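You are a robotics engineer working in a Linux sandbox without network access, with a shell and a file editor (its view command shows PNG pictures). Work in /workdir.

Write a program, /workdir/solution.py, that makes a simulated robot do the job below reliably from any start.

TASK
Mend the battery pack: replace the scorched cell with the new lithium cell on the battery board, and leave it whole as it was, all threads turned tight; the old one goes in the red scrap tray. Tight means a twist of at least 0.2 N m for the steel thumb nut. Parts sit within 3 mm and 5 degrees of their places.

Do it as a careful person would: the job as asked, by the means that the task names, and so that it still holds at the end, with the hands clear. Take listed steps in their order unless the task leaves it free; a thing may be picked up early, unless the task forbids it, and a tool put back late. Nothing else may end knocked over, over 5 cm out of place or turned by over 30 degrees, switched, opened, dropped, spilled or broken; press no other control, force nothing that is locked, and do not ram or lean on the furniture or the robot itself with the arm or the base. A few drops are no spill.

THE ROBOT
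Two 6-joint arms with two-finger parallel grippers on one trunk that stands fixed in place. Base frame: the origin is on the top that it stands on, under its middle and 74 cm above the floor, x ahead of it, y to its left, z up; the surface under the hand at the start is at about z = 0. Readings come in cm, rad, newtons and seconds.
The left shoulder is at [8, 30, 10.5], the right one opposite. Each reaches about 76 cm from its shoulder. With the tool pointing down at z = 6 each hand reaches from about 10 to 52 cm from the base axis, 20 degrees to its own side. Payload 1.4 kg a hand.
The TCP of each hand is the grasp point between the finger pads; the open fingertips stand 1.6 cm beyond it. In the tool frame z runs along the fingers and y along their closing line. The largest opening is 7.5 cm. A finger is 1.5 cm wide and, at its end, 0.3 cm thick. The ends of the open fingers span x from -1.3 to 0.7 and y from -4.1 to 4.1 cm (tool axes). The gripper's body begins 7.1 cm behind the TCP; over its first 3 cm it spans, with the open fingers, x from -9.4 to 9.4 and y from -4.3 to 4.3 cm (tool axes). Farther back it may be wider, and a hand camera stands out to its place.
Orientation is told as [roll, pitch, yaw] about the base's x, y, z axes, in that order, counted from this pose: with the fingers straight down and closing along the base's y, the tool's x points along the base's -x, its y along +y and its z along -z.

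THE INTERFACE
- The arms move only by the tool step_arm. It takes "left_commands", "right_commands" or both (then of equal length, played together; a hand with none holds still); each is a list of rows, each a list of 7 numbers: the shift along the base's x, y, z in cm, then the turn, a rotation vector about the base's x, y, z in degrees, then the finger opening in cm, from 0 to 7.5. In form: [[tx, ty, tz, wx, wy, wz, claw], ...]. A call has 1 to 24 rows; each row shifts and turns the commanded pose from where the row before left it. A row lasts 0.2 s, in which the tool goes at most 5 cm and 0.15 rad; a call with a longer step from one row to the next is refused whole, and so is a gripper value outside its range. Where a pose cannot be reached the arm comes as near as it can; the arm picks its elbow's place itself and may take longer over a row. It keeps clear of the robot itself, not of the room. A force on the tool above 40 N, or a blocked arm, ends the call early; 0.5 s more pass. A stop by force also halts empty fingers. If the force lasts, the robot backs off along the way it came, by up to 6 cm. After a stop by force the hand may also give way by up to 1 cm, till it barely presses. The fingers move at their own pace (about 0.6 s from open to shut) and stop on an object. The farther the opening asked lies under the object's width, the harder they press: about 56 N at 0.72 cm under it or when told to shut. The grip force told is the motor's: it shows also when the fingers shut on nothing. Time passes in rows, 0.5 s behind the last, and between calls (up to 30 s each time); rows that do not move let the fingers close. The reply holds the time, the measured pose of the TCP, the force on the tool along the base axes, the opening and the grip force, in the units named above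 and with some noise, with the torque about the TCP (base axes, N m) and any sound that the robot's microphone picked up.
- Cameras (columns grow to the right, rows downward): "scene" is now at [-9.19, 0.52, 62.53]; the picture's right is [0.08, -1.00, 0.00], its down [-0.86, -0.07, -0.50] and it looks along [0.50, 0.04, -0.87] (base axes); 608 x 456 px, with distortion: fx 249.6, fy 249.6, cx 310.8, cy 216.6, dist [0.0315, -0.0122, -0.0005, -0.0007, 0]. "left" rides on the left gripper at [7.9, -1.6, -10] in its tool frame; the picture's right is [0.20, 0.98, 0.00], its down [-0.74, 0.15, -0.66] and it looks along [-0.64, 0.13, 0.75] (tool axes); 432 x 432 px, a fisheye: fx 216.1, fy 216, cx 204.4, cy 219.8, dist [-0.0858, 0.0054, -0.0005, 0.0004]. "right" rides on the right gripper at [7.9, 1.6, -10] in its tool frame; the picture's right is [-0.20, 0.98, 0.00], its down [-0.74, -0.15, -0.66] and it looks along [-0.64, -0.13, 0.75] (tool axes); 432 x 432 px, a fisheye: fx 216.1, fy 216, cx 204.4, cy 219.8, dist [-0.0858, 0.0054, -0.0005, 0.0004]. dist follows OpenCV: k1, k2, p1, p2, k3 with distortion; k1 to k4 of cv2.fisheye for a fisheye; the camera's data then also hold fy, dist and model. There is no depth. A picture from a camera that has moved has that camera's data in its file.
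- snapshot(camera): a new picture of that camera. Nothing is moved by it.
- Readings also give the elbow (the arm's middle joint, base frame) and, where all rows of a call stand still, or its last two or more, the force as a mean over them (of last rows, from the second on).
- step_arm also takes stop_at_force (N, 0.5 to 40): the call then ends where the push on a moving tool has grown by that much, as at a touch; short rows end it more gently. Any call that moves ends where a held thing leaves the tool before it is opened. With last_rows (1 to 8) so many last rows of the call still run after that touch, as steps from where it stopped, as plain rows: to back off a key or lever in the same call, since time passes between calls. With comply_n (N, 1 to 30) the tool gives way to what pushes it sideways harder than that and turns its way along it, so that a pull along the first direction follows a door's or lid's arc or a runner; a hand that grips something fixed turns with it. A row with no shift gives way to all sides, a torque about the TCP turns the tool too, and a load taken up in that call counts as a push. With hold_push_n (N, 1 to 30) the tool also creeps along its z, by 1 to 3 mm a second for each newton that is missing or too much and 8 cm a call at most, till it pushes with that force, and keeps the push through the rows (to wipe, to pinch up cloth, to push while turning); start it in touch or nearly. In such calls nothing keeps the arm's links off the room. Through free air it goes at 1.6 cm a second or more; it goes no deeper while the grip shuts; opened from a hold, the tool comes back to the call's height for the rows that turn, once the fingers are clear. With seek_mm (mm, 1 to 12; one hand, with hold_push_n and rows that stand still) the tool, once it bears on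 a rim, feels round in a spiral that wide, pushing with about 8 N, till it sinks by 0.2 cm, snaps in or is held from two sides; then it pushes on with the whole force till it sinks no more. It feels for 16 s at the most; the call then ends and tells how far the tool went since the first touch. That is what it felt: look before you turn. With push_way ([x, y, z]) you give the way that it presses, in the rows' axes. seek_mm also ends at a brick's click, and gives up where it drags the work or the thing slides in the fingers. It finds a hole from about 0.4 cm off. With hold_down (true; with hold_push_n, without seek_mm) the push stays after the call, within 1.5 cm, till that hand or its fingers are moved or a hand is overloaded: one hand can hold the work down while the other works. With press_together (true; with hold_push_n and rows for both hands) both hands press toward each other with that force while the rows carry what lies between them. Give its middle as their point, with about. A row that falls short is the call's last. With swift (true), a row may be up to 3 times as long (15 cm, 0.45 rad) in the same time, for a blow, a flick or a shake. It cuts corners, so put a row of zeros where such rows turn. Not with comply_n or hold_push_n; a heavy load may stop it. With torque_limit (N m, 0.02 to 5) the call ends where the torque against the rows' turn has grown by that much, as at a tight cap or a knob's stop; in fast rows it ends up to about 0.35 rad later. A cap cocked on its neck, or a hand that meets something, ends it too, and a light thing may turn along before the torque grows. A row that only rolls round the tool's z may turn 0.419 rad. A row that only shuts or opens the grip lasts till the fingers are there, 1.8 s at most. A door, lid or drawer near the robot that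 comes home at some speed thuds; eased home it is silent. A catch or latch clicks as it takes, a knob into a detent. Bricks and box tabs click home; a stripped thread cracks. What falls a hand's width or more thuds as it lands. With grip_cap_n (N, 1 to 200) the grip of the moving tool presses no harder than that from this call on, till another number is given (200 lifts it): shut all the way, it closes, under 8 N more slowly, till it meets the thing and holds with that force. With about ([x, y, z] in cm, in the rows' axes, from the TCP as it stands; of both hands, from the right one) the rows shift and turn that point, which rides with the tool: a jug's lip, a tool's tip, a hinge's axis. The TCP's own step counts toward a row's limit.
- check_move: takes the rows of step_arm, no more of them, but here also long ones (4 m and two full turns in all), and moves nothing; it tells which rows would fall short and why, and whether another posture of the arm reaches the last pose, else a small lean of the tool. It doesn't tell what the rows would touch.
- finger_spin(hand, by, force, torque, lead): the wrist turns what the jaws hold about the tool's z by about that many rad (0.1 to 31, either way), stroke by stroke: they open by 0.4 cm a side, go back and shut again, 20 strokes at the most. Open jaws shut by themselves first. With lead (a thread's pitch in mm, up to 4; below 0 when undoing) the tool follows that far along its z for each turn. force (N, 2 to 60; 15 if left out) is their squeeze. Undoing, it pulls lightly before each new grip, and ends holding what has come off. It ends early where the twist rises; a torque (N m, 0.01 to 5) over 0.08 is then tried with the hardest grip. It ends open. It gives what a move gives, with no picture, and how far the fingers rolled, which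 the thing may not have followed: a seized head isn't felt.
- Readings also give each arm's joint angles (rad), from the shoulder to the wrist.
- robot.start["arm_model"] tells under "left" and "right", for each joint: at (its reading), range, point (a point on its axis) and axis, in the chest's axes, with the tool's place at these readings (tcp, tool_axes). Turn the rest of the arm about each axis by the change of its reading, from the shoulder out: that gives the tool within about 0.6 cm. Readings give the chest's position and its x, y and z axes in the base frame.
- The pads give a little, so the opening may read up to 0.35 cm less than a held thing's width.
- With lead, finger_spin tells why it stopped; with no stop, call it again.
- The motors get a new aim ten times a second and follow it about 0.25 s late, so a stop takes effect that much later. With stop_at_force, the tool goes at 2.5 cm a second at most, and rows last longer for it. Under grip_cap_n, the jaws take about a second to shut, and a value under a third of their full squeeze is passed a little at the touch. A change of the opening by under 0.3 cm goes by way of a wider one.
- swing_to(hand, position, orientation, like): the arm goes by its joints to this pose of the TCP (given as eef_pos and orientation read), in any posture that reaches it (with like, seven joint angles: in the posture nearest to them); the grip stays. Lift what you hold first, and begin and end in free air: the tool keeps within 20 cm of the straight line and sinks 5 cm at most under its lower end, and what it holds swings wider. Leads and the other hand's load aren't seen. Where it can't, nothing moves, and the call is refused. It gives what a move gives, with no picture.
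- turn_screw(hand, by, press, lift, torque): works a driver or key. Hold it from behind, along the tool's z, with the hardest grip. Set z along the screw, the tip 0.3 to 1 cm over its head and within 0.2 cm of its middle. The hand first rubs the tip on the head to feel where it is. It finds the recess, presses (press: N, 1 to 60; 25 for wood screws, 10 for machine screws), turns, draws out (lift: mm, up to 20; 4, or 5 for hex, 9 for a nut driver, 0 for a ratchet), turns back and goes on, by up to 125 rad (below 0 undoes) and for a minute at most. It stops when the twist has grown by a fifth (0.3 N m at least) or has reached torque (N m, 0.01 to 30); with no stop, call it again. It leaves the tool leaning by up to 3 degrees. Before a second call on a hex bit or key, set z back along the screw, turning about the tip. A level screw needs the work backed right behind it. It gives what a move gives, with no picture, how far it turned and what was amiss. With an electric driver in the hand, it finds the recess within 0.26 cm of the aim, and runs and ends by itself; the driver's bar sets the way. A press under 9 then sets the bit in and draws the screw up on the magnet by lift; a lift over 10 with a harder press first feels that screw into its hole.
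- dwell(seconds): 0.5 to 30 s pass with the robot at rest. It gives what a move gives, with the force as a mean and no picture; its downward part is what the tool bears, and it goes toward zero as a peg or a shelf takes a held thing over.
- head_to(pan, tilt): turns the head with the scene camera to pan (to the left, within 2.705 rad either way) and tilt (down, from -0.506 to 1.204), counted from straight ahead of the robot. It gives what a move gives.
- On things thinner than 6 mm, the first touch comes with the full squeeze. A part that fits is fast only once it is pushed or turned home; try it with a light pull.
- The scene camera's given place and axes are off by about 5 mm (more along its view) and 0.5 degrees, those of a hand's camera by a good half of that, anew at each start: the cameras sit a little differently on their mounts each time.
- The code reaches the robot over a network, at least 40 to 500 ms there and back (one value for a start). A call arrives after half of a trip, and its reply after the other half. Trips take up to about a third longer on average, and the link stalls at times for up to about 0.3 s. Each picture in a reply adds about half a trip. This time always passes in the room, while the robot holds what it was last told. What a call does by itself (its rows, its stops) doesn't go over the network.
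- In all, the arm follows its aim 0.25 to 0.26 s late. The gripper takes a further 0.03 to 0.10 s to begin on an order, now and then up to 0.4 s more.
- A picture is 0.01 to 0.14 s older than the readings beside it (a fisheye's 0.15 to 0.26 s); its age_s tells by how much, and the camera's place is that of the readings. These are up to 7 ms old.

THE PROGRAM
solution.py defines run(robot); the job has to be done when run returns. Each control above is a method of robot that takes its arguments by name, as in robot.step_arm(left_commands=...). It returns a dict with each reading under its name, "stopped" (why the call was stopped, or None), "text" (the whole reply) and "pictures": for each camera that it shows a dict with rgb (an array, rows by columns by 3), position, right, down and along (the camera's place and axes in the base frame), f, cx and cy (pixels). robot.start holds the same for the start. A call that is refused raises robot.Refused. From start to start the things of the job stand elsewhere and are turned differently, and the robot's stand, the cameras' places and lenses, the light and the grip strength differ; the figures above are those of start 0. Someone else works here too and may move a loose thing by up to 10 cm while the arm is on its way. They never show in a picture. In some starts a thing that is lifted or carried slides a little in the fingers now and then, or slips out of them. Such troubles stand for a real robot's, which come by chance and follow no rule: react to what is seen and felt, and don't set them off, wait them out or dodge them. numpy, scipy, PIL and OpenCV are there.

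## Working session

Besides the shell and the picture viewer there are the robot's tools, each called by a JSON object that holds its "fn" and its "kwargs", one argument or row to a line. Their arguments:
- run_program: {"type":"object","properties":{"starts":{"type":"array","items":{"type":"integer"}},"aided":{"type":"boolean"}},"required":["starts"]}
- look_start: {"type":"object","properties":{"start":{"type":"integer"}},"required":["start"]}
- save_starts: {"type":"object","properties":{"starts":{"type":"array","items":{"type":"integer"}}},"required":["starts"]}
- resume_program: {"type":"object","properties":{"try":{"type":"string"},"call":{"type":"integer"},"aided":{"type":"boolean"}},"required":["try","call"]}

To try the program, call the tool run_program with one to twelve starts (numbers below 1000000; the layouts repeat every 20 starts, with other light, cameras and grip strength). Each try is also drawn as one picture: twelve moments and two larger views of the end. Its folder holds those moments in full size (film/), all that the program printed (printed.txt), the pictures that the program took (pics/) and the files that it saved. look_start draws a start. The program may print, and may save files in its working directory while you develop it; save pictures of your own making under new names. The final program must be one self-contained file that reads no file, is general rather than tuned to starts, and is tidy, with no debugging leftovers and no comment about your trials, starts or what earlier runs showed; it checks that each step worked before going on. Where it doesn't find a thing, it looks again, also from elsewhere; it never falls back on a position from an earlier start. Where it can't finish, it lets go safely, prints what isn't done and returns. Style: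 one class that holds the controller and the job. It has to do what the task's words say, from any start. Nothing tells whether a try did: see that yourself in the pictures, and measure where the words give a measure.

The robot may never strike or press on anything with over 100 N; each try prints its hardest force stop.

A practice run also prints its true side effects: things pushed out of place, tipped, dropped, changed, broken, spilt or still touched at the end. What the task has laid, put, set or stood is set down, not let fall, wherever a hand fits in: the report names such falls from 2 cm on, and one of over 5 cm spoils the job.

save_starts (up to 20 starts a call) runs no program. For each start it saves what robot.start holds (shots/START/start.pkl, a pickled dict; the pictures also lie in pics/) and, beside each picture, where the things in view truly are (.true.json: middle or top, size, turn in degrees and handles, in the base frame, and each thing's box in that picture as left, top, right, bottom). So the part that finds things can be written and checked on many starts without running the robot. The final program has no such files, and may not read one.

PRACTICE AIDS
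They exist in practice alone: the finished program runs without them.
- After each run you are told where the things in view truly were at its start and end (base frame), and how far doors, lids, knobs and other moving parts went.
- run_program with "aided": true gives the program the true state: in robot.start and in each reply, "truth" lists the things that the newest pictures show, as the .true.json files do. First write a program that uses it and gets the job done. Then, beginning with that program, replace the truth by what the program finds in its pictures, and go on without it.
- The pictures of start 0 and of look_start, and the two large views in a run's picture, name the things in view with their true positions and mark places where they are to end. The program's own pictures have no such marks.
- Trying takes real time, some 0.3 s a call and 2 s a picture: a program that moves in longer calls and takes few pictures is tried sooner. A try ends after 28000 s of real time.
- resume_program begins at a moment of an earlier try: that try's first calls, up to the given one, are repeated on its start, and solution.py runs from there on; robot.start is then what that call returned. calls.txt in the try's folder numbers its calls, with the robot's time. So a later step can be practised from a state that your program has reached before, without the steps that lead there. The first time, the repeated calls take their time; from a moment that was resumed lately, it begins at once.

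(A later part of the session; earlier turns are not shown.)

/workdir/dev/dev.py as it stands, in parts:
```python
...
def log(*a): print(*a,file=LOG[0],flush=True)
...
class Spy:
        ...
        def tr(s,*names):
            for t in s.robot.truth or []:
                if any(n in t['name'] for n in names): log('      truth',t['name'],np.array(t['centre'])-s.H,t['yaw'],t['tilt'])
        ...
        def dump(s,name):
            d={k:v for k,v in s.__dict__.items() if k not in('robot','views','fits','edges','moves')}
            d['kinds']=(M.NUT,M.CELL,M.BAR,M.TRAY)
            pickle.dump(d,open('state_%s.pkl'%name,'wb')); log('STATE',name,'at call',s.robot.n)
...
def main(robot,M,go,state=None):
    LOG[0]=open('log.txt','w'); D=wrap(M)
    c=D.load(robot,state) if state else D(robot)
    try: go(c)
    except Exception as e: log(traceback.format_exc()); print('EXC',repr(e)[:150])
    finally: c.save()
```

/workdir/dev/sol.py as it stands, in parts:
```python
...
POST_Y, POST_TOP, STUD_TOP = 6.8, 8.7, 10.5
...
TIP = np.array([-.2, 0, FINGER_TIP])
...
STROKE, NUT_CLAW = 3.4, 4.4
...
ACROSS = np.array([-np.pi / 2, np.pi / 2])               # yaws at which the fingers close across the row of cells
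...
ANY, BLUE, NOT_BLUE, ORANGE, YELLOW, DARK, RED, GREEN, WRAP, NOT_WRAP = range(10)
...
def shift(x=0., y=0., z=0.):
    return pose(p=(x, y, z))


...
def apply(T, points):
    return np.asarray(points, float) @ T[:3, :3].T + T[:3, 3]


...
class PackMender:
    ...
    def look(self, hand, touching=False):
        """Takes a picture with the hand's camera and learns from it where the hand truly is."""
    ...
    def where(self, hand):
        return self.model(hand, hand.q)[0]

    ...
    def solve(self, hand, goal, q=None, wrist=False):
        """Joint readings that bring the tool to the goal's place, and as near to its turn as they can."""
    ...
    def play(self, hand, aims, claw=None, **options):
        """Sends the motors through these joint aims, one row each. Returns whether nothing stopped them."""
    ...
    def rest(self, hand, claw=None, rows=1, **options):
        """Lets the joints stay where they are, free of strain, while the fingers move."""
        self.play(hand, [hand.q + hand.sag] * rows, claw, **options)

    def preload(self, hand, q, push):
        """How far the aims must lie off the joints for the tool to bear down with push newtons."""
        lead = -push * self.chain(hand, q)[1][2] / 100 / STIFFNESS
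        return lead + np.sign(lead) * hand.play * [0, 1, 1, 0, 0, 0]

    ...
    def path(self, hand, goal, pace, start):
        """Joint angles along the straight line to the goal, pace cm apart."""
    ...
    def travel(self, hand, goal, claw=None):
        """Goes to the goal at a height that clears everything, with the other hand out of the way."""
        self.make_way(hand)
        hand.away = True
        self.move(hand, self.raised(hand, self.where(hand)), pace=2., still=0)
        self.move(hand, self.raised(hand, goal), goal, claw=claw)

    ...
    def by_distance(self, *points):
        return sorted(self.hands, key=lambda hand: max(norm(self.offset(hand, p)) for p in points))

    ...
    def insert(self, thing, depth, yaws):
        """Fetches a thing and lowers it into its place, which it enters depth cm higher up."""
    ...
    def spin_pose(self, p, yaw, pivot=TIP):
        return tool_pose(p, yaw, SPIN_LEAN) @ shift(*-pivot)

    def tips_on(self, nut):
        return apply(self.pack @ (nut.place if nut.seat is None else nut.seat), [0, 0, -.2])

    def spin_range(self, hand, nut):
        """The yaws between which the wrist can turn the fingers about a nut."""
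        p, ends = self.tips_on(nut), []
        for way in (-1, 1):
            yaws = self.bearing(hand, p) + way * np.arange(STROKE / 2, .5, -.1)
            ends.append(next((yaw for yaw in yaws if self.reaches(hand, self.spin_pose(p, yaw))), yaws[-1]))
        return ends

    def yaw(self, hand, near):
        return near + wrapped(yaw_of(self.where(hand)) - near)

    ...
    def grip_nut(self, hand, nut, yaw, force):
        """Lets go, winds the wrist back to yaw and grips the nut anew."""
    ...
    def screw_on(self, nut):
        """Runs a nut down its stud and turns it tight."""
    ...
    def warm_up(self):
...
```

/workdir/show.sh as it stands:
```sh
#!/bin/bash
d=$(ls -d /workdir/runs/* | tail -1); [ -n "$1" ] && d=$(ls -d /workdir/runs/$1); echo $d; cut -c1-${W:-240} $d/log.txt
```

```bash
cd /workdir; W=190 ./show.sh | tail -n +22
```

```text
 look 89 r 443 0.86 216/260  d 0.05 off [-0.   -0.03  0.02] [-0.3  0.2 -0.1] pack [-0.34  0.09] 0.2 TCP [-8.54 -5.68 18.69] tilt [-21.7  -5. ] yaw 16.8 w 1.7 # 48 t 632.5
   hold 90 new cell True [(30, 0.52), (33, 0.58)] d [0.   0.01 0.  ] [ 0. -0. -0.] [-7.66 -5.64 15.52] tilt [1.2 0.9] yaw 0.5 ERR [0.14 0.06 0.12] true yaw -45.0 tilt 3
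 look 91 r 296 0.8 195/269  d 0.15 off [-0.13  0.12  0.01] [-0.  -0.   0.3] pack [-0.42  0.05] 0.5 TCP [-0.5  -1.77 18.95] tilt [ -1.6 -23.5] yaw 90.3 w 1.7 # 52 t 638.3
   hold 92 new cell True [(32, 0.56), (36, 0.63)] d [0.   0.03 0.01] [-0.1 -0.1  0. ] [-0.3  -0.84 15.79] tilt [-0.7 -0. ] yaw 74.0 ERR [0.2  0.16 0.09] true yaw 29.0 tilt 3
 look 93 r 284 0.89 188/223  d 0.17 off [ 0.02  0.03 -0.02] [0.  0.1 0.1] pack [-0.42  0.03] 0.6 TCP [-0.75 -2.1  15.72] tilt [ -1.1 -23.3] yaw 90.2 w 1.7 # 54 t 641.6
   hold 94 new cell True [(29, 0.51), (33, 0.58)] d [0.01 0.01 0.01] [ 0.1 -0.  -0. ] [-0.6  -1.19 12.54] tilt [-0.1  0.1] yaw 73.9 ERR [0.1  0.11 0.04] true yaw 29.0 tilt 2
 look 95 r 285 0.89 189/223  d 0.17 off [ 0.   -0.04  0.  ] [-0.  0. -0.] pack [-0.42 -0.01] 0.6 TCP [-0.74 -2.14 15.72] tilt [ -1.  -23.3] yaw 90.2 w 1.7 # 55 t 641.6
   hold 96 new cell True [(30, 0.53), (30, 0.53)] d [0.01 0.01 0.01] [ 0.1 -0.  -0. ] [-0.6  -1.23 12.53] tilt [-0.1  0.1] yaw 73.9 ERR [0.1  0.07 0.03] true yaw 29.0 tilt 2
 look 97 r 236 0.87 152/186  d 0.22 off [ 0.04 -0.04  0.04] [0.  0.2 0.1] pack [-0.41 -0.03] 0.5 TCP [-0.59 -2.09 10.25] tilt [ -0.9 -23.5] yaw 90.1 w 1.7 # 57 t 646.5
   hold 98 new cell True [(14, 0.48), (15, 0.52)] d [0.01 0.01 0.01] [-0. -0. -0.] [-0.47 -1.17  7.05] tilt [ 0.1 -0.1] yaw 73.8 ERR [ 0.13  0.03 -0.05] true yaw 28.0 tilt 2
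   trim [ 0.07 -0.07 -0.  ] -> [ 0.05 -0.01 -0.    0.  ] in 2
   above 0.57 xy [-0.14  0.17] F [-0.3 -0.6  0.5] # 60
   above 0.57 xy [-0.14  0.17] F [-0.3 -0.6  0.5] # 60
   press 6 -0.06 F [ 0.2 -1.2  7.5] # 62
   above -0.06 xy [-0.19  0.15] F [ 0.2 -1.2  7.5] # 62
STATE cellin at call 64
 look 99 r 267 0.86 183/228  d 0.13 off [ 0.08 -0.24 -0.05] [-0.4  0.   0.3] pack [-0.37 -0.03] 0.3 TCP [-8.87  9.92 14.46] tilt [  0.2 -14.3] yaw 90.2 w 5.03 # 69 t 663.8
   find 100 contact bar True [(192, 0.81)] [-8.86 10.32  1.5 ] tilt [-0. -0.] yaw -0.5 ERR [ 0.04 -0.08 -0.  ] true yaw -1.0 tilt 0
 look 101 r 143 0.83 120/150  d 0.23 off [ 0.03 -0.04 -0.07] [ 0.4 -0.1  0.1] pack [-0.37 -0.02] 0.5 TCP [-8.78 10.01  4.86] tilt [ -0.3 -14.8] yaw 89.5 w 5.03 # 71 t 669.4
   find 102 contact bar True [(207, 0.88)] [-8.86 10.36  1.5 ] tilt [-0. -0.] yaw -0.5 ERR [ 0.04 -0.04 -0.  ] true yaw -1.0 tilt 0
   trim [-0.02 -0.28 -0.25] -> [ 0.06 -0.06 -0.03  0.  ] in 1
 look 103 r 125 0.81 99/128  d 0.22 off [ 0.1  -0.08 -0.01] [-0.1  0.  -0.3] pack [-0.4  0. ] 0.3 TCP [-8.86  9.76  2.96] tilt [  0.1 -13.6] yaw 89.4 w 2.54 # 75 t 677.3
 look 104 r 243 0.83 175/224  d 0.14 off [ 0.03 -0.02 -0.04] [-0.2 -0.1 -0.1] pack [-0.39 -0.  ] 0.4 TCP [-8.94  9.87 14.05] tilt [  0.9 -12.5] yaw 89.8 w 2.53 # 78 t 682.6
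   hold 105 contact bar True [(153, 0.82), (156, 0.83)] d [-0.    0.   -0.02] [ 0.1 -0.2 -0.1] [-8.96 10.47 12.59] tilt [0.6 0.9] yaw -0.1 ERR [ 0.04 -0.03  0.09] true yaw 0.0 tilt 1
 look 106 r 189 0.97 112/118  d 0.22 off [0.14 0.01 0.04] [-0.1  0.4  0.1] pack [-0.37 -0.  ] 0.5 TCP [-0.41 -0.7  14.14] tilt [  1.7 -13.2] yaw 90.6 w 2.53 # 82 t 687.1
   hold 107 contact bar True [(160, 0.86), (160, 0.86)] d [-0. -0. -0.] [ 0.1 -0.1 -0.1] [-0.46 -0.08 12.69] tilt [1.2 0.2] yaw 0.7 ERR [0.14 0.02 0.09] true yaw 1.0 tilt 1
 look 108 r 188 0.97 114/118  d 0.22 off [ 0.14 -0.08 -0.01] [ 0.1  0.3 -0.2] pack [-0.37  0.01] 0.5 TCP [-0.31 -0.68 12.73] tilt [  0.9 -13.2] yaw 90.2 w 2.53 # 84 t 689.9
   hold 109 contact bar True [(161, 0.86), (161, 0.86)] d [-0. -0.  0.] [ 0. -0. -0.] [-0.34 -0.06 11.29] tilt [0.4 0.1] yaw 0.3 ERR [0.16 0.04 0.09] true yaw 0.0 tilt 0
   trim [-0.02  0.07  0.11] -> [ 0.03 -0.02  0.12  0.  ] in 1
   above 0.9 xy [0.01 0.06] F [ 1.3 -0.2  0.9] # 86
   above 0.9 xy [0.01 0.06] F [ 1.3 -0.2  0.9] # 86
   press 6 -0.05 F [-0.1  0.4  9.7] # 88
   above 0.01 xy [-0.11  0.06] F [-0.1  0.4  9.7] # 88
STATE baron at call 90
 look 110 r 408 0.93 341/369  d 0.16 off [-0.16 -0.04  0.01] [ 0.  -0.2  0.2] pack [-0.41 -0.02] 0.4 TCP [-0.97 -0.84 13.7 ] tilt [  1.6 -12.5] yaw 90.8 w 4.67 # 91 t 701.8
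      truth lithium cell [-0.5  3.6  5.5] -90.0 0
      truth lithium cell [-0.5  1.2  5.5] -90.0 180
      truth lithium cell [-0.4 -1.2  5.5] 119.0 0
      truth lithium cell [-0.4 -3.6  5.5] -90.0 180
      truth contact bar [-0.5  0.   9.2] -90.0 0
      truth scorched cell [ 0.7 23.8  4.7] -121.0 0
      truth cell holder [-0.5  0.   5.8] -90.0 0
real time 224 sim 701.8
```

```bash
cd /workdir; cat > solution.py <<'E'
import sys; sys.path.insert(0,'/workdir/dev')
import sol as M
from sol import *
from dev import *
def run(robot): main(robot,M,go,'/workdir/runs/016_start3/state_barparked.pkl')
def go(c):
    c.old=c.cells[2]; c.old.name='scorched cell'; c.old.colour=ANY
    c.insert(c.bar,STUD_TOP-POST_TOP,ACROSS); c.dump('baron')
    n=c.nuts[0]
    c.screw_on(n); c.dump('nut0')
    h=c.by_distance(c.tips_on(n))[0]
    c.look(h); c.tr('nut','bar')
    lo,hi=c.spin_range(h,n); mid=(lo+hi)/2
    c.grip_nut(h,n,mid,200); log('M at rest',h.moment)
    for i in range(16):
        q=h.q.copy() if i==0 else q
        c.play(h,[q+h.sag+np.r_[0,0,0,0,0,np.sign(h.axes[5,2])*.01*(i+1)]]*2); log(i,np.round(1000*(h.q-q)),h.moment)
    c.rest(h,NUT_CLAW)
E
```

```text
(no output)
```

{"fn": "resume_program", "kwargs": {
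  "try": "016_start3",
  "call": 269,
  "aided": true
}}

```text
start 3: the program ran to its end; ended at 1067 s after 270 calls; force stops 0; side effects: pk base was pushed out of place; pk nut1 is still touched; picture: runs/022_start3/film.png
truly, at the start (base frame, cm): lithium cell middle [27.0, -9.4, 5.5], turned -90.0 degrees; lithium cell middle [27.0, -11.8, 5.5], turned -90.0 degrees; lithium cell middle [19.6, -19.2, 4.3], turned 44.0 degrees; lithium cell middle [27.0, -16.6, 5.5], turned -90.0 degrees; contact bar middle [27.0, -13.0, 9.2], turned -90.0 degrees; steel thumb nut middle [27.0, -6.2, 10.4], turned -90.0 degrees; steel thumb nut middle [27.0, -19.8, 10.4], turned -90.0 degrees; scorched cell middle [27.0, -14.2, 5.5], turned -90.0 degrees; scrap top [28.0, 11.0, 1.4], turned -90.0 degrees; battery board middle [30.0, -13.0, 1.3], turned -90.0 degrees; cell holder middle [27.0, -13.0, 5.8], turned -90.0 degrees; red scrap tray middle [28.0, 11.0, 2.4], turned -90.0 degrees; battery leaflet middle [60.0, -14.9, 13.3], turned -89.0 degrees; blue t-shirt middle [31.7, 60.7, 3.2], its own corners (two of the hem, then the upper outer ends) [[29.5, 58.1, 0.1], [30.4, 64.4, 0.1], [29.4, 69.7, 0.1], [35.6, 57.2, 0.1]], the middle of its top edge [32.8, 62.7, 5.8], 18% lying open
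truly, at the end (base frame, cm): lithium cell middle [35.3, -11.3, 5.5], turned -140.0 degrees; lithium cell middle [33.5, -12.8, 5.5], turned -139.0 degrees; lithium cell middle [19.6, -19.2, 4.3], turned 44.0 degrees; lithium cell middle [29.8, -15.9, 5.5], turned -140.0 degrees; contact bar middle [32.6, -13.6, 9.2], turned -140.0 degrees; steel thumb nut middle [38.6, -15.7, 1.7], turned -5.0 degrees; steel thumb nut middle [27.4, -18.0, 10.4], turned 18.0 degrees; scorched cell middle [31.6, -14.4, 5.5], turned -139.0 degrees; scrap top [28.0, 11.0, 1.4], turned -90.0 degrees; cell holder middle [32.6, -13.6, 5.8], turned -140.0 degrees; battery board middle [30.0, -13.0, 1.3], turned -90.0 degrees; red scrap tray middle [28.0, 11.0, 2.4], turned -90.0 degrees; battery leaflet middle [60.0, -14.9, 13.3], turned -89.0 degrees; blue t-shirt middle [31.7, 60.7, 3.2], its own corners (two of the hem, then the upper outer ends) [[29.5, 58.1, 0.1], [30.4, 64.4, 0.1], [29.4, 69.7, 0.1], [35.6, 57.2, 0.1]], the middle of its top edge [32.8, 62.7, 5.8], 18% lying open
EXC RuntimeError('the fingers do not settle around the right nut')
```

```bash
cd /workdir; W=190 ./show.sh | tail -n +14 | cut -c1-175 | sed -E 's/ d 0\.[0-9]+ off .* pack/ pack/'
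```

```text
   trim [0.09 0.07 0.14] -> [ 0.11 -0.02  0.05  0.  ] in 8
   above 1.84 xy [-0.16  0.28] F [-0.1  0.4  7.8] # 31
 look 83 r 186 0.95 112/121  pack [-0.37  0.02] 0.5 TCP [-0.85 -0.47 13.63] tilt [ -3.2 -10.9] yaw 91.4 w 2.55 # 33 t 609.7
   hold 84 contact bar True [(145, 0.77), (159, 0.85)] d [ 0.02 -0.01  0.02] [ 0.1 -0.2 -0.2] [-0.77 -0.03 12.18] tilt [-2.   1.9] yaw 0.7 ERR [ 0.23 -0.03  0.08] true yaw 1.0
 look 85 r 186 0.96 113/121  pack [-0.36 -0.  ] 0.5 TCP [-0.52 -0.24 12.98] tilt [ -1.3 -12.8] yaw 91.5 w 2.55 # 36 t 613.2
   hold 86 contact bar True [(144, 0.77), (155, 0.82)] d [ 0.   -0.    0.02] [ 0.1 -0.1 -0.1] [-0.49  0.26 11.53] tilt [-0.3 -0.1] yaw 0.9 ERR [ 0.21 -0.04  0.03] true yaw 1.0
   trim [ 0.13 -0.25 -0.12] -> [ 0.   -0.04 -0.11 -0.  ] in 5
   above 1.84 xy [-0.05  0.2 ] F [ 0.8 -0.6  6.8] # 42
 look 87 r 190 0.97 116/121  pack [-0.36  0.01] 0.5 TCP [-0.65 -0.47 13.85] tilt [ -2.4 -10.9] yaw 91.4 w 2.55 # 44 t 624.1
   hold 88 contact bar True [(140, 0.74), (154, 0.82)] d [0.   0.   0.01] [ 0.1 -0.  -0.1] [-0.59 -0.03 12.37] tilt [-1.5  1.7] yaw 0.8 ERR [ 0.21 -0.03  0.07] true yaw 1.0 ti
 look 89 r 189 0.98 117/121  pack [-0.36 -0.  ] 0.5 TCP [-0.5  -0.22 12.98] tilt [ -1.1 -12.6] yaw 91.4 w 2.55 # 46 t 626.5
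   hold 90 contact bar True [(143, 0.76), (156, 0.83)] d [ 0.   -0.    0.01] [ 0.1 -0.  -0. ] [-0.47  0.27 11.49] tilt [-0.3  0. ] yaw 0.8 ERR [ 0.23 -0.03 -0.01] true yaw 1.0
   trim [ 0.11 -0.14 -0.09] -> [ 0.06 -0.   -0.06 -0.  ] in 3
   above 1.24 xy [-0.01  0.13] F [0.7 0.2 0.8] # 50
   above 1.24 xy [-0.01  0.13] F [0.7 0.2 0.8] # 50
   press 6 -0.05 F [1.3 0.  9.8] # 52
   above -0.01 xy [-0.1   0.11] F [1.3 0.  9.8] # 52
STATE baron at call 54
 look 91 r 411 0.83 306/385  pack [-0.46 -0.03] 0.8 TCP [10.17 -8.24 14.37] tilt [-5.1 -8.4] yaw 59.8 w 5.04 # 59 t 645.0
   find 92 right nut True [(47, 0.78)] [10.39 -7.55  1.7 ] tilt [0. 0.] yaw 2.1 ERR [-0.01 -0.05 -0.  ] true yaw -50.0 tilt 0
 look 93 r 318 0.69 275/412  pack [-0.38 -0.08] 1.2 TCP [10.33 -7.71  5.2 ] tilt [-4.7 -8.4] yaw 60.4 w 5.04 # 61 t 647.8
   find 94 right nut True [(38, 0.63)] [10.42 -7.61  1.7 ] tilt [-0. -0.] yaw 0.0 ERR [ 0.02 -0.11  0.  ] true yaw -50.0 tilt 0
   trim [-0.1  -0.   -0.16] -> [-0.1  -0.   -0.16  0.  ] in 0
 look 95 r 255 0.66 216/344  pack [-0.5  -0.05] 0.9 TCP [10.14 -7.84  3.28] tilt [-5.5 -8. ] yaw 60.1 w 2.54 # 64 t 652.1
 look 96 r 384 0.8 287/376  pack [-0.47 -0.03] 0.8 TCP [ 9.87 -7.92 14.71] tilt [-4.5 -7.9] yaw 60.4 w 2.54 # 67 t 657.1
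   hold 97 right nut True [(24, 0.6), (22, 0.55)] d [-0. -0. -0.] [ 0.  0. -0.] [10.01 -7.62 13.13] tilt [0.9 0.2] yaw 0.3 ERR [ 0.01 -0.02  0.03] true yaw -50.0 tilt 0
 look 98 r 286 0.85 152/195  pack [-0.46  0.02] 0.6 TCP [-0.48 -7.   14.76] tilt [ 4. -9.] yaw 120.9 w 2.54 # 70 t 662.1
   hold 99 right nut True [(30, 0.75), (30, 0.75)] d [-0.    0.01  0.  ] [ 0.  0. -0.] [-0.66 -6.69 13.18] tilt [-0.4 -0.3] yaw 60.7 ERR [ 0.04 -0.09  0.08] true yaw 11.0 tilt
 look 100 r 281 0.89 151/183  pack [-0.46  0.03] 0.6 TCP [-0.36 -6.9  13.33] tilt [ 4.1 -9. ] yaw 120.9 w 2.54 # 72 t 664.7
   hold 101 right nut True [(26, 0.65), (29, 0.72)] d [-0. -0.  0.] [ 0.  0. -0.] [-0.54 -6.59 11.75] tilt [-0.3 -0.3] yaw 60.8 ERR [ 0.06 -0.09  0.15] true yaw 11.0 tilt 1
   trim [ 0.15 -0.18 -0.2 ] -> [ 0.03 -0.04 -0.01  0.  ] in 5
   press 4 -0.02 F [1.5 0.8 6.5] # 79
   #80 step_arm {'torque_limit': 0.2} | stopped in row 4 (right hand): the torque grew by the amount asked; the commanded pose is now the measured one |  | w 2.54 g 33.7 F [-0
   stroke False turns 5.98 F [ 0.1  0.1 -0.3] M [ 0.    0.03 -0.05] w 2.54 g 33.4 # 81
   press -6 1.22 F [-0.1 -0.4 -1.3] # 83
 look 102 r 308 0.86 171/220  pack [-0.47  0.  ] 0.3 TCP [-0.36 -7.07 14.87] tilt [ 5.5 -8.1] yaw 123.3 w 2.54 # 86 t 683.4
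   hold 103 right nut True [(29, 0.72), (30, 0.75)] d [ 0.01 -0.01  0.  ] [ 0.  -0.1 -0. ] [-0.58 -6.78 13.29] tilt [0.8 0.4] yaw 63.2 ERR [ 0.12 -0.08  0.09] true yaw 14.0 ti
 look 104 r 304 0.92 172/195  pack [-0.46  0.01] 0.3 TCP [-0.13 -6.93 13.33] tilt [ 4.8 -8.6] yaw 122.9 w 2.54 # 88 t 686.0
   hold 105 right nut True [(24, 0.6), (26, 0.65)] d [ 0.01  0.   -0.  ] [ 0.  -0.1  0. ] [-0.32 -6.64 11.75] tilt [ 0.2 -0.1] yaw 62.8 ERR [ 0.18 -0.04  0.15] true yaw 14.0 t
   trim [-0.09 -0.13 -0.21] -> [ 0.05  0.04 -0.07  0.  ] in 1
   press 4 -0.07 F [-0.8  1.7  4.9] # 91
   #92 step_arm {'torque_limit': 0.2} | None |  | w 2.54 g 32.9 F [-0.6, 0.3, 8.1] M [0.06, -0.06, 0.04] t 697.2
   #93 step_arm {'torque_limit': 0.2} | None |  | w 2.54 g 32.6 F [-1.5, 1.6, 2.9] M [0.09, -0.16, 0.07] t 698.5
   stroke True turns 5.45 F [-1.5  1.6  2.9] M [ 0.09 -0.16  0.07] w 2.54 g 32.6 # 93
   press -6 0.26 F [ 0.4  1.7 -8.7] # 95
 look 106 r 368 0.88 236/280  pack [-0.52 -0.02] 0.3 TCP [-0.08 -7.31 12.98] tilt [ 4.9 -7.7] yaw 122.9 w 4.42 # 100 t 711.0
 look 107 r 361 0.88 230/279  pack [-0.51 -0.02] 0.2 TCP [-0.08 -7.31 12.53] tilt [ 4.5 -8. ] yaw 122.6 w 4.42 # 103 t 715.3
   trim [-0.18  0.08  0.  ] -> [-0.1   0.13 -0.    0.  ] in 3
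   #108 step_arm {'torque_limit': 0.15} | None |  | w 2.6 g 20.4 F [-1.0, -0.4, 1.3] M [0.12, -0.11, 0.01] t 726.9
   #109 step_arm {'torque_limit': 0.15} | None |  | w 2.6 g 20.8 F [-1.5, 1.2, -0.7] M [0.09, -0.11, 0.04] t 728.1
   stroke True turns 4.90 F [-1.5  1.2 -0.7] M [ 0.09 -0.11  0.04] w 2.6 g 20.8 # 109
 look 108 r 370 0.89 237/281  pack [-0.5  -0.04] 0.3 TCP [-0.11 -7.18 12.56] tilt [ 4.6 -8. ] yaw 122.8 w 4.4 # 113 t 736.0
 look 109 r 369 0.89 238/282  pack [-0.5  -0.03] 0.3 TCP [-0.1  -7.17 12.53] tilt [ 4.6 -8. ] yaw 122.9 w 4.4 # 116 t 740.4
   trim [-0.14 -0.04  0.  ] -> [-0.09  0.03 -0.01  0.  ] in 3
   #121 step_arm {'torque_limit': 0.15} | None |  | w 2.55 g 21.2 F [0.2, 0.2, 0.0] M [-0.01, -0.06, 0.0] t 752.4
   #122 step_arm {'torque_limit': 0.15} | None |  | w 2.54 g 20.6 F [-2.0, 0.9, 0.0] M [0.02, -0.05, 0.03] t 753.6
   stroke True turns 4.36 F [-2.   0.9  0. ] M [ 0.02 -0.05  0.03] w 2.54 g 20.6 # 122
 look 110 r 348 0.89 218/260  pack [-0.43 -0.06] 0.8 TCP [-0.02 -7.22 12.55] tilt [ 4.5 -7.9] yaw 122.5 w 4.36 # 126 t 762.0
 look 111 r 331 0.85 205/260  pack [-0.44 -0.07] 0.9 TCP [-0.07 -7.13 12.3 ] tilt [ 4.7 -8.1] yaw 122.2 w 4.36 # 129 t 766.1
   trim [-0.03 -0.14  0.  ] -> [-0.06  0.01 -0.03  0.  ] in 1
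   #132 step_arm {'torque_limit': 0.15} | None |  | w 2.61 g 21.5 F [-1.7, -0.7, -1.3] M [0.1, -0.14, 0.02] t 776.4
   #133 step_arm {'torque_limit': 0.15} | None |  | w 2.61 g 21.6 F [-2.4, 0.8, -2.3] M [0.09, -0.13, 0.06] t 777.4
   stroke True turns 3.82 F [-2.4  0.8 -2.3] M [ 0.09 -0.13  0.06] w 2.61 g 21.6 # 133
 look 112 r 340 0.87 213/261  pack [-0.43 -0.07] 0.9 TCP [ 0.   -7.23 12.28] tilt [ 4.9 -8. ] yaw 122.2 w 4.4 # 137 t 785.4
   trim [-0.08 -0.04  0.  ] -> [-0.08 -0.04 -0.    0.  ] in 0
   #139 step_arm {'torque_limit': 0.15} | None |  | w 2.58 g 22.4 F [-2.1, -1.3, 0.3] M [0.13, -0.08, 0.01] t 793.8
   #140 step_arm {'torque_limit': 0.15} | None |  | w 2.58 g 21.6 F [-1.2, -0.2, 0.4] M [0.08, -0.1, 0.02] t 795.0
   stroke True turns 3.28 F [-1.2 -0.2  0.4] M [ 0.08 -0.1   0.02] w 2.58 g 21.6 # 140
 look 113 r 337 0.85 211/264  pack [-0.3  -0.13] 1.6 TCP [ 0.09 -7.13 12.28] tilt [ 4.8 -8. ] yaw 122.0 w 4.34 # 144 t 803.4
   trim [ 0.05 -0.2   0.  ] -> [-0.08 -0.02  0.01  0.  ] in 2
   #148 step_arm {'torque_limit': 0.15} | None |  | w 2.59 g 20.7 F [-0.6, 0.0, -1.3] M [0.05, -0.11, 0.01] t 815.1
   #149 step_arm {'torque_limit': 0.15} | None |  | w 2.59 g 20.5 F [-1.4, 0.6, -4.1] M [0.09, -0.06, 0.01] t 816.3
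   stroke True turns 2.74 F [-1.4  0.6 -4.1] M [ 0.09 -0.06  0.01] w 2.59 g 20.5 # 149
 look 114 r 334 0.85 206/264  pack [-0.34 -0.16] 1.5 TCP [ 0.04 -7.23 12.33] tilt [ 5.1 -7.8] yaw 121.7 w 4.41 # 153 t 824.9
 look 115 r 332 0.84 205/264  pack [-0.33 -0.16] 1.4 TCP [ 0.08 -7.19 11.96] tilt [ 4.8 -8. ] yaw 121.8 w 4.41 # 156 t 829.2
   trim [-0.04 -0.13  0.  ] -> [-0.03 -0.06  0.01  0.  ] in 1
   #159 step_arm {'torque_limit': 0.15} | None |  | w 2.55 g 21.7 F [-0.4, -0.9, -0.8] M [0.15, -0.18, 0.0] t 839.1
   #160 step_arm {'torque_limit': 0.15} | None |  | w 2.55 g 21.4 F [-0.7, 1.2, -0.7] M [0.11, -0.06, 0.01] t 840.1
   stroke True turns 2.20 F [-0.7  1.2 -0.7] M [ 0.11 -0.06  0.01] w 2.55 g 21.4 # 160
 look 116 r 338 0.84 213/274  pack [-0.32 -0.22] 1.5 TCP [ 0.29 -7.38 11.96] tilt [ 4.5 -7.8] yaw 121.0 w 4.37 # 164 t 848.6
   trim [-0.17 -0.06  0.  ] -> [ 0.   -0.04 -0.01  0.  ] in 3
   #169 step_arm {'torque_limit': 0.15} | None |  | w 2.59 g 20.9 F [-0.7, -1.3, -1.7] M [0.15, -0.15, 0.03] t 861.0
   #170 step_arm {'torque_limit': 0.15} | None |  | w 2.59 g 21.2 F [-1.4, 0.2, 0.5] M [0.1, -0.13, 0.02] t 862.0
   stroke True turns 1.67 F [-1.4  0.2  0.5] M [ 0.1  -0.13  0.02] w 2.59 g 21.2 # 170
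 look 117 r 329 0.83 205/269  pack [-0.37 -0.27] 1.0 TCP [ 0.16 -7.43 11.98] tilt [ 5.2 -7.6] yaw 121.2 w 4.42 # 174 t 870.4
   trim [-0.14 -0.04  0.  ] -> [-0.02  0.07 -0.01  0.  ] in 2
   #178 step_arm {'torque_limit': 0.15} | None |  | w 2.54 g 22.6 F [-1.6, -1.4, 0.1] M [0.2, -0.14, 0.04] t 881.0
   #179 step_arm {'torque_limit': 0.15} | None |  | w 2.54 g 22.8 F [-1.6, -0.3, -2.2] M [0.12, 0.01, 0.04] t 882.0
   stroke True turns 1.13 F [-1.6 -0.3 -2.2] M [0.12 0.01 0.04] w 2.54 g 22.8 # 179
 look 118 r 337 0.84 211/270  pack [-0.44 -0.3 ] 0.8 TCP [ 0.04 -7.34 12.03] tilt [ 5.5 -7.7] yaw 121.0 w 4.36 # 183 t 890.5
   trim [-0.12 -0.14  0.  ] -> [-0.07 -0.04 -0.01  0.  ] in 1
   #186 step_arm {'torque_limit': 0.15} | None |  | w 2.6 g 21.1 F [-0.4, -1.3, 0.8] M [0.17, -0.13, 0.06] t 899.2
   #187 step_arm {'torque_limit': 0.15} | None |  | w 2.6 g 20.5 F [-1.9, 0.0, 0.0] M [0.1, -0.1, 0.03] t 900.2
   stroke True turns 0.60 F [-1.9  0.   0. ] M [ 0.1  -0.1   0.03] w 2.6 g 20.5 # 187
 look 119 r 361 0.86 235/293  pack [-0.5  -0.32] 0.1 TCP [ 0.02 -7.51 12.06] tilt [ 5.9 -7.5] yaw 120.7 w 4.45 # 191 t 908.8
   trim [-0.23 -0.01  0.  ] -> [-0.1  -0.02 -0.03  0.  ] in 2
   #195 step_arm {'torque_limit': 0.15} | None |  | w 2.59 g 21.6 F [-0.9, -2.2, -0.2] M [0.14, -0.07, 0.03] t 919.4
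   #196 step_arm {'torque_limit': 0.15} | None |  | w 2.59 g 22.0 F [-1.4, -0.4, 0.5] M [0.06, 0.01, 0.03] t 920.4
   stroke True turns 0.07 F [-1.4 -0.4  0.5] M [0.06 0.01 0.03] w 2.59 g 22.0 # 196
 look 120 r 353 0.86 226/282  pack [-0.61 -0.36] -0.4 TCP [-0.22 -7.43 12.12] tilt [ 6.3 -7.1] yaw 121.0 w 4.39 # 200 t 929.0
 look 121 r 302 0.8 178/247  pack [-0.63 -0.36] -0.3 TCP [-0.56 -7.6  11.85] tilt [ 5.1 -7.8] yaw 121.1 w 4.39 # 203 t 933.2
   trim [0.13 0.05 0.  ] -> [0.01 0.03 0.01 0.  ] in 1
   #206 step_arm {'torque_limit': 0.15} | stopped in row 8 (right hand): the torque grew by the amount asked; the commanded pose is now the measured one |  | w 2.59 g 20.6 F [
   stroke False turns -0.05 F [-0.8  0.2 -0.6] M [-0.04  0.02 -0.13] w 2.59 g 20.9 # 207
 look 122 r 431 0.83 258/345  pack [-0.76 -0.27] -1.7 TCP [-0.89 -7.46 11.86] tilt [-5.9 -7.4] yaw 52.4 w 4.37 # 210 t 943.8
   trim [-0.36  0.02  0.  ] -> [-0.07  0.   -0.04  0.  ] in 2
   #214 step_arm {'torque_limit': 0.33} | None |  | w 2.54 g 56.9 F [-1.5, -0.5, 0.4] M [-0.03, -0.04, 0.4] t 956.1
   #215 step_arm {'torque_limit': 0.33} | None |  | w 2.54 g 56.8 F [-1.7, 2.5, 0.0] M [-0.39, -0.01, 0.15] t 961.2
   stroke True turns -0.13 F [-1.7  2.5  0. ] M [-0.39 -0.01  0.15] w 2.54 g 56.8 # 215
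 look 123 r 345 0.87 219/268  pack [-0.24 -0.1 ] -6.8 TCP [-0.51 -7.74 11.86] tilt [ 5.3 -7.8] yaw 120.5 w 4.42 # 218 t 966.6
   trim [-0.27  0.49  0.  ] -> [-0.18  0.13  0.02  0.  ] in 3
   #223 step_arm {'torque_limit': 0.15} | stopped in row 3 (right hand): the torque grew by the amount asked; the commanded pose is now the measured one |  | w 2.55 g 21.4 F [
   stroke False turns -0.15 F [-0.8  0.1  0.3] M [ 0.01 -0.21 -0.16] w 2.55 g 21.3 # 224
 look 124 r 388 0.84 222/289  pack [-0.21 -0.06] -6.9 TCP [-1.37 -7.18 11.95] tilt [-5.  -7.2] yaw 52.6 w 4.37 # 227 t 979.3
   trim [0.07 0.01 0.  ] -> [ 0.07  0.01 -0.    0.  ] in 0
   #229 step_arm {'torque_limit': 0.33} | None |  | w 2.52 g 57.4 F [-1.0, 1.9, 0.0] M [-0.25, -0.01, 0.29] t 989.7
   #230 step_arm {'torque_limit': 0.33} | None |  | w 2.52 g 57.0 F [-1.5, 2.8, 0.4] M [-0.35, 0.05, 0.16] t 994.1
   stroke True turns -0.22 F [-1.5  2.8  0.4] M [-0.35  0.05  0.16] w 2.52 g 57.0 # 230
 look 125 r 154 0.39 29/271 LOST pack [-0.21 -0.06] -6.9 TCP [-0.7  -7.28 11.99] tilt [ 5.  -7.4] yaw 120.2 w 4.44 # 233 t 999.
   trim [-0.09  0.09  0.  ] -> [-0.1   0.04  0.01  0.  ] in 3
   #238 step_arm {'torque_limit': 0.15} | stopped in row 9 (right hand): the held thing left the tool; the commanded pose is now the measured one |  | w 0.01 g 4.1 F [0.2, -0.
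   stroke False turns -0.36 F [ 0.3  0.5 -0.8] M [-0.01  0.   -0.04] w 0.01 g 43.9 # 239
 look 126 r 217 0.46 46/303 LOST pack [-0.21 -0.06] -6.9 TCP [-0.94 -6.99 12.09] tilt [-5.9 -7.4] yaw 52.7 w 4.46 # 242 t 1014.
 look 127 r 207 0.45 42/287 LOST pack [-0.21 -0.06] -6.9 TCP [-1.13 -7.1  11.69] tilt [-5.5 -7.2] yaw 52.6 w 4.46 # 246 t 1020.
   trim [-0.14 -0.08  0.  ] -> [-0.12 -0.13  0.04  0.  ] in 3
   #251 step_arm {'torque_limit': 0.33} | None |  | w 2.47 g 56.8 F [-2.3, 1.5, -1.5] M [-0.06, -0.1, 0.51] t 1033.8
   #252 step_arm {'torque_limit': 0.33} | None |  | w 2.47 g 56.8 F [-0.4, 2.1, -0.3] M [-0.11, 0.01, 0.46] t 1038.2
   stroke True turns -0.43 F [-0.4  2.1 -0.3] M [-0.11  0.01  0.46] w 2.47 g 56.8 # 252
 look 128 r 140 0.35 27/274 LOST pack [-0.21 -0.06] -6.9 TCP [ 0.16 -7.81 11.74] tilt [ 2.8 -5.9] yaw 119.3 w 4.37 # 255 t 1043
 look 129 r 145 0.35 25/285 LOST pack [-0.21 -0.06] -6.9 TCP [-1.04 -7.22 12.84] tilt [ 4.2 -8.6] yaw 121.1 w 4.36 # 259 t 1048.9
 look 130 r 147 0.36 24/282 LOST pack [-0.21 -0.06] -6.9 TCP [-0.98 -7.28 12.82] tilt [ 4.3 -8.5] yaw 120.9 w 4.37 # 262 t 1053.4
 look 131 r 146 0.35 26/286 LOST pack [-0.21 -0.06] -6.9 TCP [-0.82 -7.18 12.81] tilt [ 4.1 -8.1] yaw 121.1 w 4.34 # 265 t 1057.9
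 look 132 r 145 0.34 23/290 LOST pack [-0.21 -0.06] -6.9 TCP [-0.82 -7.21 12.79] tilt [ 3.5 -8.4] yaw 121.1 w 4.36 # 268 t 1062
Traceback (most recent call last):
  File "/workdir/dev/dev.py", line 122, in main
    try: go(c)
         ~~^^^
  File "solution.py", line 10, in go
    c.screw_on(n); c.dump('nut0')
    ~~~~~~~~~~^^^
  File "/workdir/dev/sol.py", line 1218, in screw_on
    self.grip_nut(hand, nut, high, 25)
    ~~~~~~~~~~~~~^^^^^^^^^^^^^^^^^^^^^
  File "/workdir/dev/sol.py", line 1151, in grip_nut
    self.surround(hand, nut, yaw)
    ~~~~~~~~~~~~~^^^^^^^^^^^^^^^^
  File "/workdir/dev/sol.py", line 1143, in surround
    raise RuntimeError(f'the fingers do not settle around the {nut.name}')
RuntimeError: the fingers do not settle around the right nut

real time 832 sim 1067.0
```

```bash
cd /workdir; cat > solution.py <<'E'
import sys,os; sys.path.insert(0,'/workdir/dev')
import sol as M
from sol import *
from dev import *
def run(robot): main(robot,M,go)
def go(c):
    st=int(os.getcwd().split('start')[-1]); push=(0,12)[st%2]
    c.warm_up(); n=c.nuts[0]; h=c.by_distance(c.tips_on(n))[0]
    lo,hi=c.spin_range(h,n); mid=(lo+hi)/2
    c.travel(h,shift(z=2)@c.spin_pose(c.tips_on(n),mid),claw=NUT_CLAW)
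    c.grip_nut(h,n,mid,200)
    tool=c.where(h); p=n.T[:3,3]; pivot=apply(inv(tool),[*p[:2],apply(tool,TIP)[2]])*[1,0,1]; P=apply(tool,pivot); y0=c.yaw(h,mid); q=h.q; q0=q
    def yaws():
        c.robot.snapshot(camera=h.name)
        ts=[t for t in c.robot.truth if 'nut' in t['name']]; t=min(ts,key=lambda t:norm(np.array(t['centre'])-c.H-p))
        b=[t for t in c.robot.truth if 'holder' in t['name']][0]
        return (t['yaw']-b['yaw']+180)%360-180,b['yaw']+90
    log('X push',push,yaws())
    for i,a in enumerate([.03,.06,.09,.12,.2,.3,.45,.6,.75,.9,.75,.6,.5,.4,.3,.2,.1,0,-.1,-.2,-.3,-.4,-.5,-.6]):
        q=c.solve(h,c.spin_pose(P,y0+a,pivot),q,wrist=True); aim=q+h.sag+c.preload(h,q,push)
        c.play(h,[aim]*4)
        log('X %5.2f got %5.2f lag %4.0f Mz %5.2f Fz %5.1f'%(a,c.yaw(h,mid)-y0,1000*(aim-h.q)[5],h.moment[2],h.force[2]),yaws() if i%2 else '')
    c.rest(h,NUT_CLAW); log('X end',yaws())
E
```

```text
(no output)
```

{"fn": "run_program", "kwargs": {
  "starts": [20,21,22,23],
  "aided": true
}}

```text
start 20: the program ran to its end; ended at 71 s after 55 calls; force stops 0; side effects: none; picture: runs/023_start20/film.png
truly, at the start (base frame, cm): lithium cell middle [32.0, 5.6, 5.5], turned -90.0 degrees; lithium cell middle [32.0, 3.2, 5.5], turned -90.0 degrees; lithium cell middle [36.6, -10.3, 4.3], turned -96.0 degrees; lithium cell middle [32.0, -1.6, 5.5], turned -90.0 degrees; contact bar middle [32.0, 2.0, 9.2], turned -90.0 degrees; steel thumb nut middle [32.0, 8.8, 10.4], turned -90.0 degrees; steel thumb nut middle [32.0, -4.8, 10.4], turned -90.0 degrees; scorched cell middle [32.0, 0.8, 5.5], turned -90.0 degrees; scrap top [33.0, 26.0, 1.4], turned -90.0 degrees; red scrap tray middle [33.0, 26.0, 2.4],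 turned -90.0 degrees; cell holder middle [32.0, 2.0, 5.8], turned -90.0 degrees; battery board middle [35.0, 2.0, 1.3], turned -90.0 degrees; battery leaflet middle [65.9, -2.0, 13.3], turned -92.0 degrees
truly, at the end (base frame, cm): lithium cell middle [32.0, 5.6, 5.5], turned -91.0 degrees; lithium cell middle [31.9, 3.2, 5.5], turned -91.0 degrees; lithium cell middle [36.6, -10.3, 4.3], turned -96.0 degrees; lithium cell middle [31.9, -1.6, 5.5], turned -91.0 degrees; contact bar middle [31.9, 2.0, 9.2], turned -91.0 degrees; steel thumb nut middle [32.0, 8.8, 10.4], turned -91.0 degrees; steel thumb nut middle [31.8, -4.8, 10.4], turned -119.0 degrees; scorched cell middle [31.9, 0.8, 5.5], turned -91.0 degrees; scrap top [33.0, 26.0, 1.4], turned -90.0 degrees; cell holder middle [31.9, 2.0, 5.8], turned -91.0 degrees; battery board middle [35.0, 2.0, 1.3], turned -90.0 degrees; red scrap tray middle [33.0, 26.0, 2.4], turned -90.0 degrees; battery leaflet middle [65.9, -2.0, 13.3], turned -92.0 degrees

start 21: the program ran to its end; ended at 59 s after 55 calls; force stops 0; side effects: none; picture: runs/023_start21/film.png
truly, at the start (base frame, cm): lithium cell middle [27.0, 0.6, 5.5], turned -90.0 degrees; lithium cell middle [27.0, -1.8, 5.5], turned -90.0 degrees; lithium cell middle [36.7, -17.0, 4.3], turned 28.0 degrees; lithium cell middle [27.0, -6.6, 5.5], turned -90.0 degrees; contact bar middle [27.0, -3.0, 9.2], turned -90.0 degrees; steel thumb nut middle [27.0, 3.8, 10.4], turned -90.0 degrees; steel thumb nut middle [27.0, -9.8, 10.4], turned -90.0 degrees; scorched cell middle [27.0, -4.2, 5.5], turned -90.0 degrees; scrap top [28.0, 21.0, 1.4], turned -90.0 degrees; red scrap tray middle [28.0, 21.0, 2.4], turned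 -90.0 degrees; battery board middle [30.0, -3.0, 1.3], turned -90.0 degrees; cell holder middle [27.0, -3.0, 5.8], turned -90.0 degrees; battery leaflet middle [60.0, -2.9, 13.3], turned -92.0 degrees; blue t-shirt middle [31.7, 70.7, 3.2], its own corners (two of the hem, then the upper outer ends) [[29.5, 68.1, 0.1], [30.4, 74.4, 0.1], [29.4, 79.7, 0.1], [35.6, 67.2, 0.1]], the middle of its top edge [32.8, 72.7, 5.8], 18% lying open
truly, at the end (base frame, cm): lithium cell middle [27.0, 0.6, 5.5], turned -90.0 degrees; lithium cell middle [27.0, -1.8, 5.5], turned -90.0 degrees; lithium cell middle [36.7, -17.0, 4.3], turned 28.0 degrees; lithium cell middle [27.0, -6.6, 5.5], turned -90.0 degrees; contact bar middle [27.0, -3.0, 9.2], turned -90.0 degrees; steel thumb nut middle [27.0, 3.8, 10.4], turned -90.0 degrees; steel thumb nut middle [27.0, -9.8, 10.4], turned -119.0 degrees; scorched cell middle [27.0, -4.2, 5.5], turned -90.0 degrees; scrap top [28.0, 21.0, 1.4], turned -90.0 degrees; cell holder middle [27.0, -3.0, 5.8], turned -90.0 degrees; battery board middle [30.0, -3.0, 1.3], turned -90.0 degrees; red scrap tray middle [28.0, 21.0, 2.4], turned -90.0 degrees; battery leaflet middle [60.0, -2.9, 13.3], turned -92.0 degrees; blue t-shirt middle [31.7, 70.7, 3.2], its own corners (two of the hem, then the upper outer ends) [[29.5, 68.1, 0.1], [30.4, 74.4, 0.1], [29.4, 79.7, 0.1], [35.6, 67.2, 0.1]], the middle of its top edge [32.8, 72.7, 5.8], 18% lying open

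start 22: the program ran to its end; ended at 56 s after 53 calls; force stops 0; side effects: none; picture: runs/023_start22/film.png
truly, at the start (base frame, cm): lithium cell middle [32.0, 5.6, 5.5], turned -90.0 degrees; lithium cell middle [32.0, 3.2, 5.5], turned -90.0 degrees; lithium cell middle [35.1, -22.0, 4.3], turned -44.0 degrees; lithium cell middle [32.0, -1.6, 5.5], turned -90.0 degrees; contact bar middle [32.0, 2.0, 9.2], turned -90.0 degrees; steel thumb nut middle [32.0, 8.8, 10.4], turned -90.0 degrees; steel thumb nut middle [32.0, -4.8, 10.4], turned -90.0 degrees; scorched cell middle [32.0, 0.8, 5.5], turned -90.0 degrees; scrap top [33.0, 26.0, 1.4], turned -90.0 degrees; red scrap tray middle [33.0, 26.0, 2.4], turned -90.0 degrees; cell holder middle [32.0, 2.0, 5.8], turned -90.0 degrees; battery board middle [35.0, 2.0, 1.3], turned -90.0 degrees; battery leaflet middle [65.6, -2.2, 13.3], turned -87.0 degrees
truly, at the end (base frame, cm): lithium cell middle [32.0, 5.6, 5.5], turned -91.0 degrees; lithium cell middle [31.9, 3.2, 5.5], turned -91.0 degrees; lithium cell middle [35.1, -22.0, 4.3], turned -44.0 degrees; lithium cell middle [31.9, -1.6, 5.5], turned -91.0 degrees; contact bar middle [31.9, 2.0, 9.2], turned -91.0 degrees; steel thumb nut middle [32.0, 8.8, 10.4], turned -91.0 degrees; steel thumb nut middle [31.8, -4.8, 10.4], turned -119.0 degrees; scorched cell middle [31.9, 0.8, 5.5], turned -91.0 degrees; scrap top [33.0, 26.0, 1.4], turned -90.0 degrees; cell holder middle [31.9, 2.0, 5.8], turned -91.0 degrees; battery board middle [35.0, 2.0, 1.3], turned -90.0 degrees; red scrap tray middle [33.0, 26.0, 2.4], turned -90.0 degrees; battery leaflet middle [65.6, -2.2, 13.3], turned -87.0 degrees

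start 23: the program ran to its end; ended at 62 s after 55 calls; force stops 0; side effects: pk bar is still touched; picture: runs/023_start23/film.png
truly, at the start (base frame, cm): lithium cell middle [27.0, -9.4, 5.5], turned -90.0 degrees; lithium cell middle [27.0, -11.8, 5.5], turned -90.0 degrees; lithium cell middle [19.6, -19.2, 4.3], turned 44.0 degrees; lithium cell middle [27.0, -16.6, 5.5], turned -90.0 degrees; contact bar middle [27.0, -13.0, 9.2], turned -90.0 degrees; steel thumb nut middle [27.0, -6.2, 10.4], turned -90.0 degrees; steel thumb nut middle [27.0, -19.8, 10.4], turned -90.0 degrees; scorched cell middle [27.0, -14.2, 5.5], turned -90.0 degrees; scrap top [28.0, 11.0, 1.4], turned -90.0 degrees; battery board middle [30.0, -13.0, 1.3], turned -90.0 degrees; cell holder middle [27.0, -13.0, 5.8], turned -90.0 degrees; red scrap tray middle [28.0, 11.0, 2.4], turned -90.0 degrees; battery leaflet middle [60.0, -14.9, 13.3], turned -89.0 degrees; blue t-shirt middle [31.7, 60.7, 3.2], its own corners (two of the hem, then the upper outer ends) [[29.5, 58.1, 0.1], [30.4, 64.4, 0.1], [29.4, 69.7, 0.1], [35.6, 57.2, 0.1]], the middle of its top edge [32.8, 62.7, 5.8], 18% lying open
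truly, at the end (base frame, cm): lithium cell middle [27.0, -9.4, 5.5], turned -90.0 degrees; lithium cell middle [27.0, -11.8, 5.5], turned -90.0 degrees; lithium cell middle [19.6, -19.2, 4.3], turned 44.0 degrees; lithium cell middle [27.0, -16.6, 5.5], turned -90.0 degrees; contact bar middle [27.0, -13.0, 9.2], turned -90.0 degrees; steel thumb nut middle [27.0, -6.2, 10.4], turned -90.0 degrees; steel thumb nut middle [27.0, -19.8, 10.4], turned -114.0 degrees; scorched cell middle [27.0, -14.2, 5.5], turned -90.0 degrees; scrap top [28.0, 11.0, 1.4], turned -90.0 degrees; cell holder middle [27.0, -13.0, 5.8], turned -90.0 degrees; battery board middle [30.0, -13.0, 1.3], turned -90.0 degrees; red scrap tray middle [28.0, 11.0, 2.4], turned -90.0 degrees; battery leaflet middle [60.0, -14.9, 13.3], turned -89.0 degrees; blue t-shirt middle [31.7, 60.7, 3.2], its own corners (two of the hem, then the upper outer ends) [[29.5, 58.1, 0.1], [30.4, 64.4, 0.1], [29.4, 69.7, 0.1], [35.6, 57.2, 0.1]], the middle of its top edge [32.8, 62.7, 5.8], 18% lying open
```

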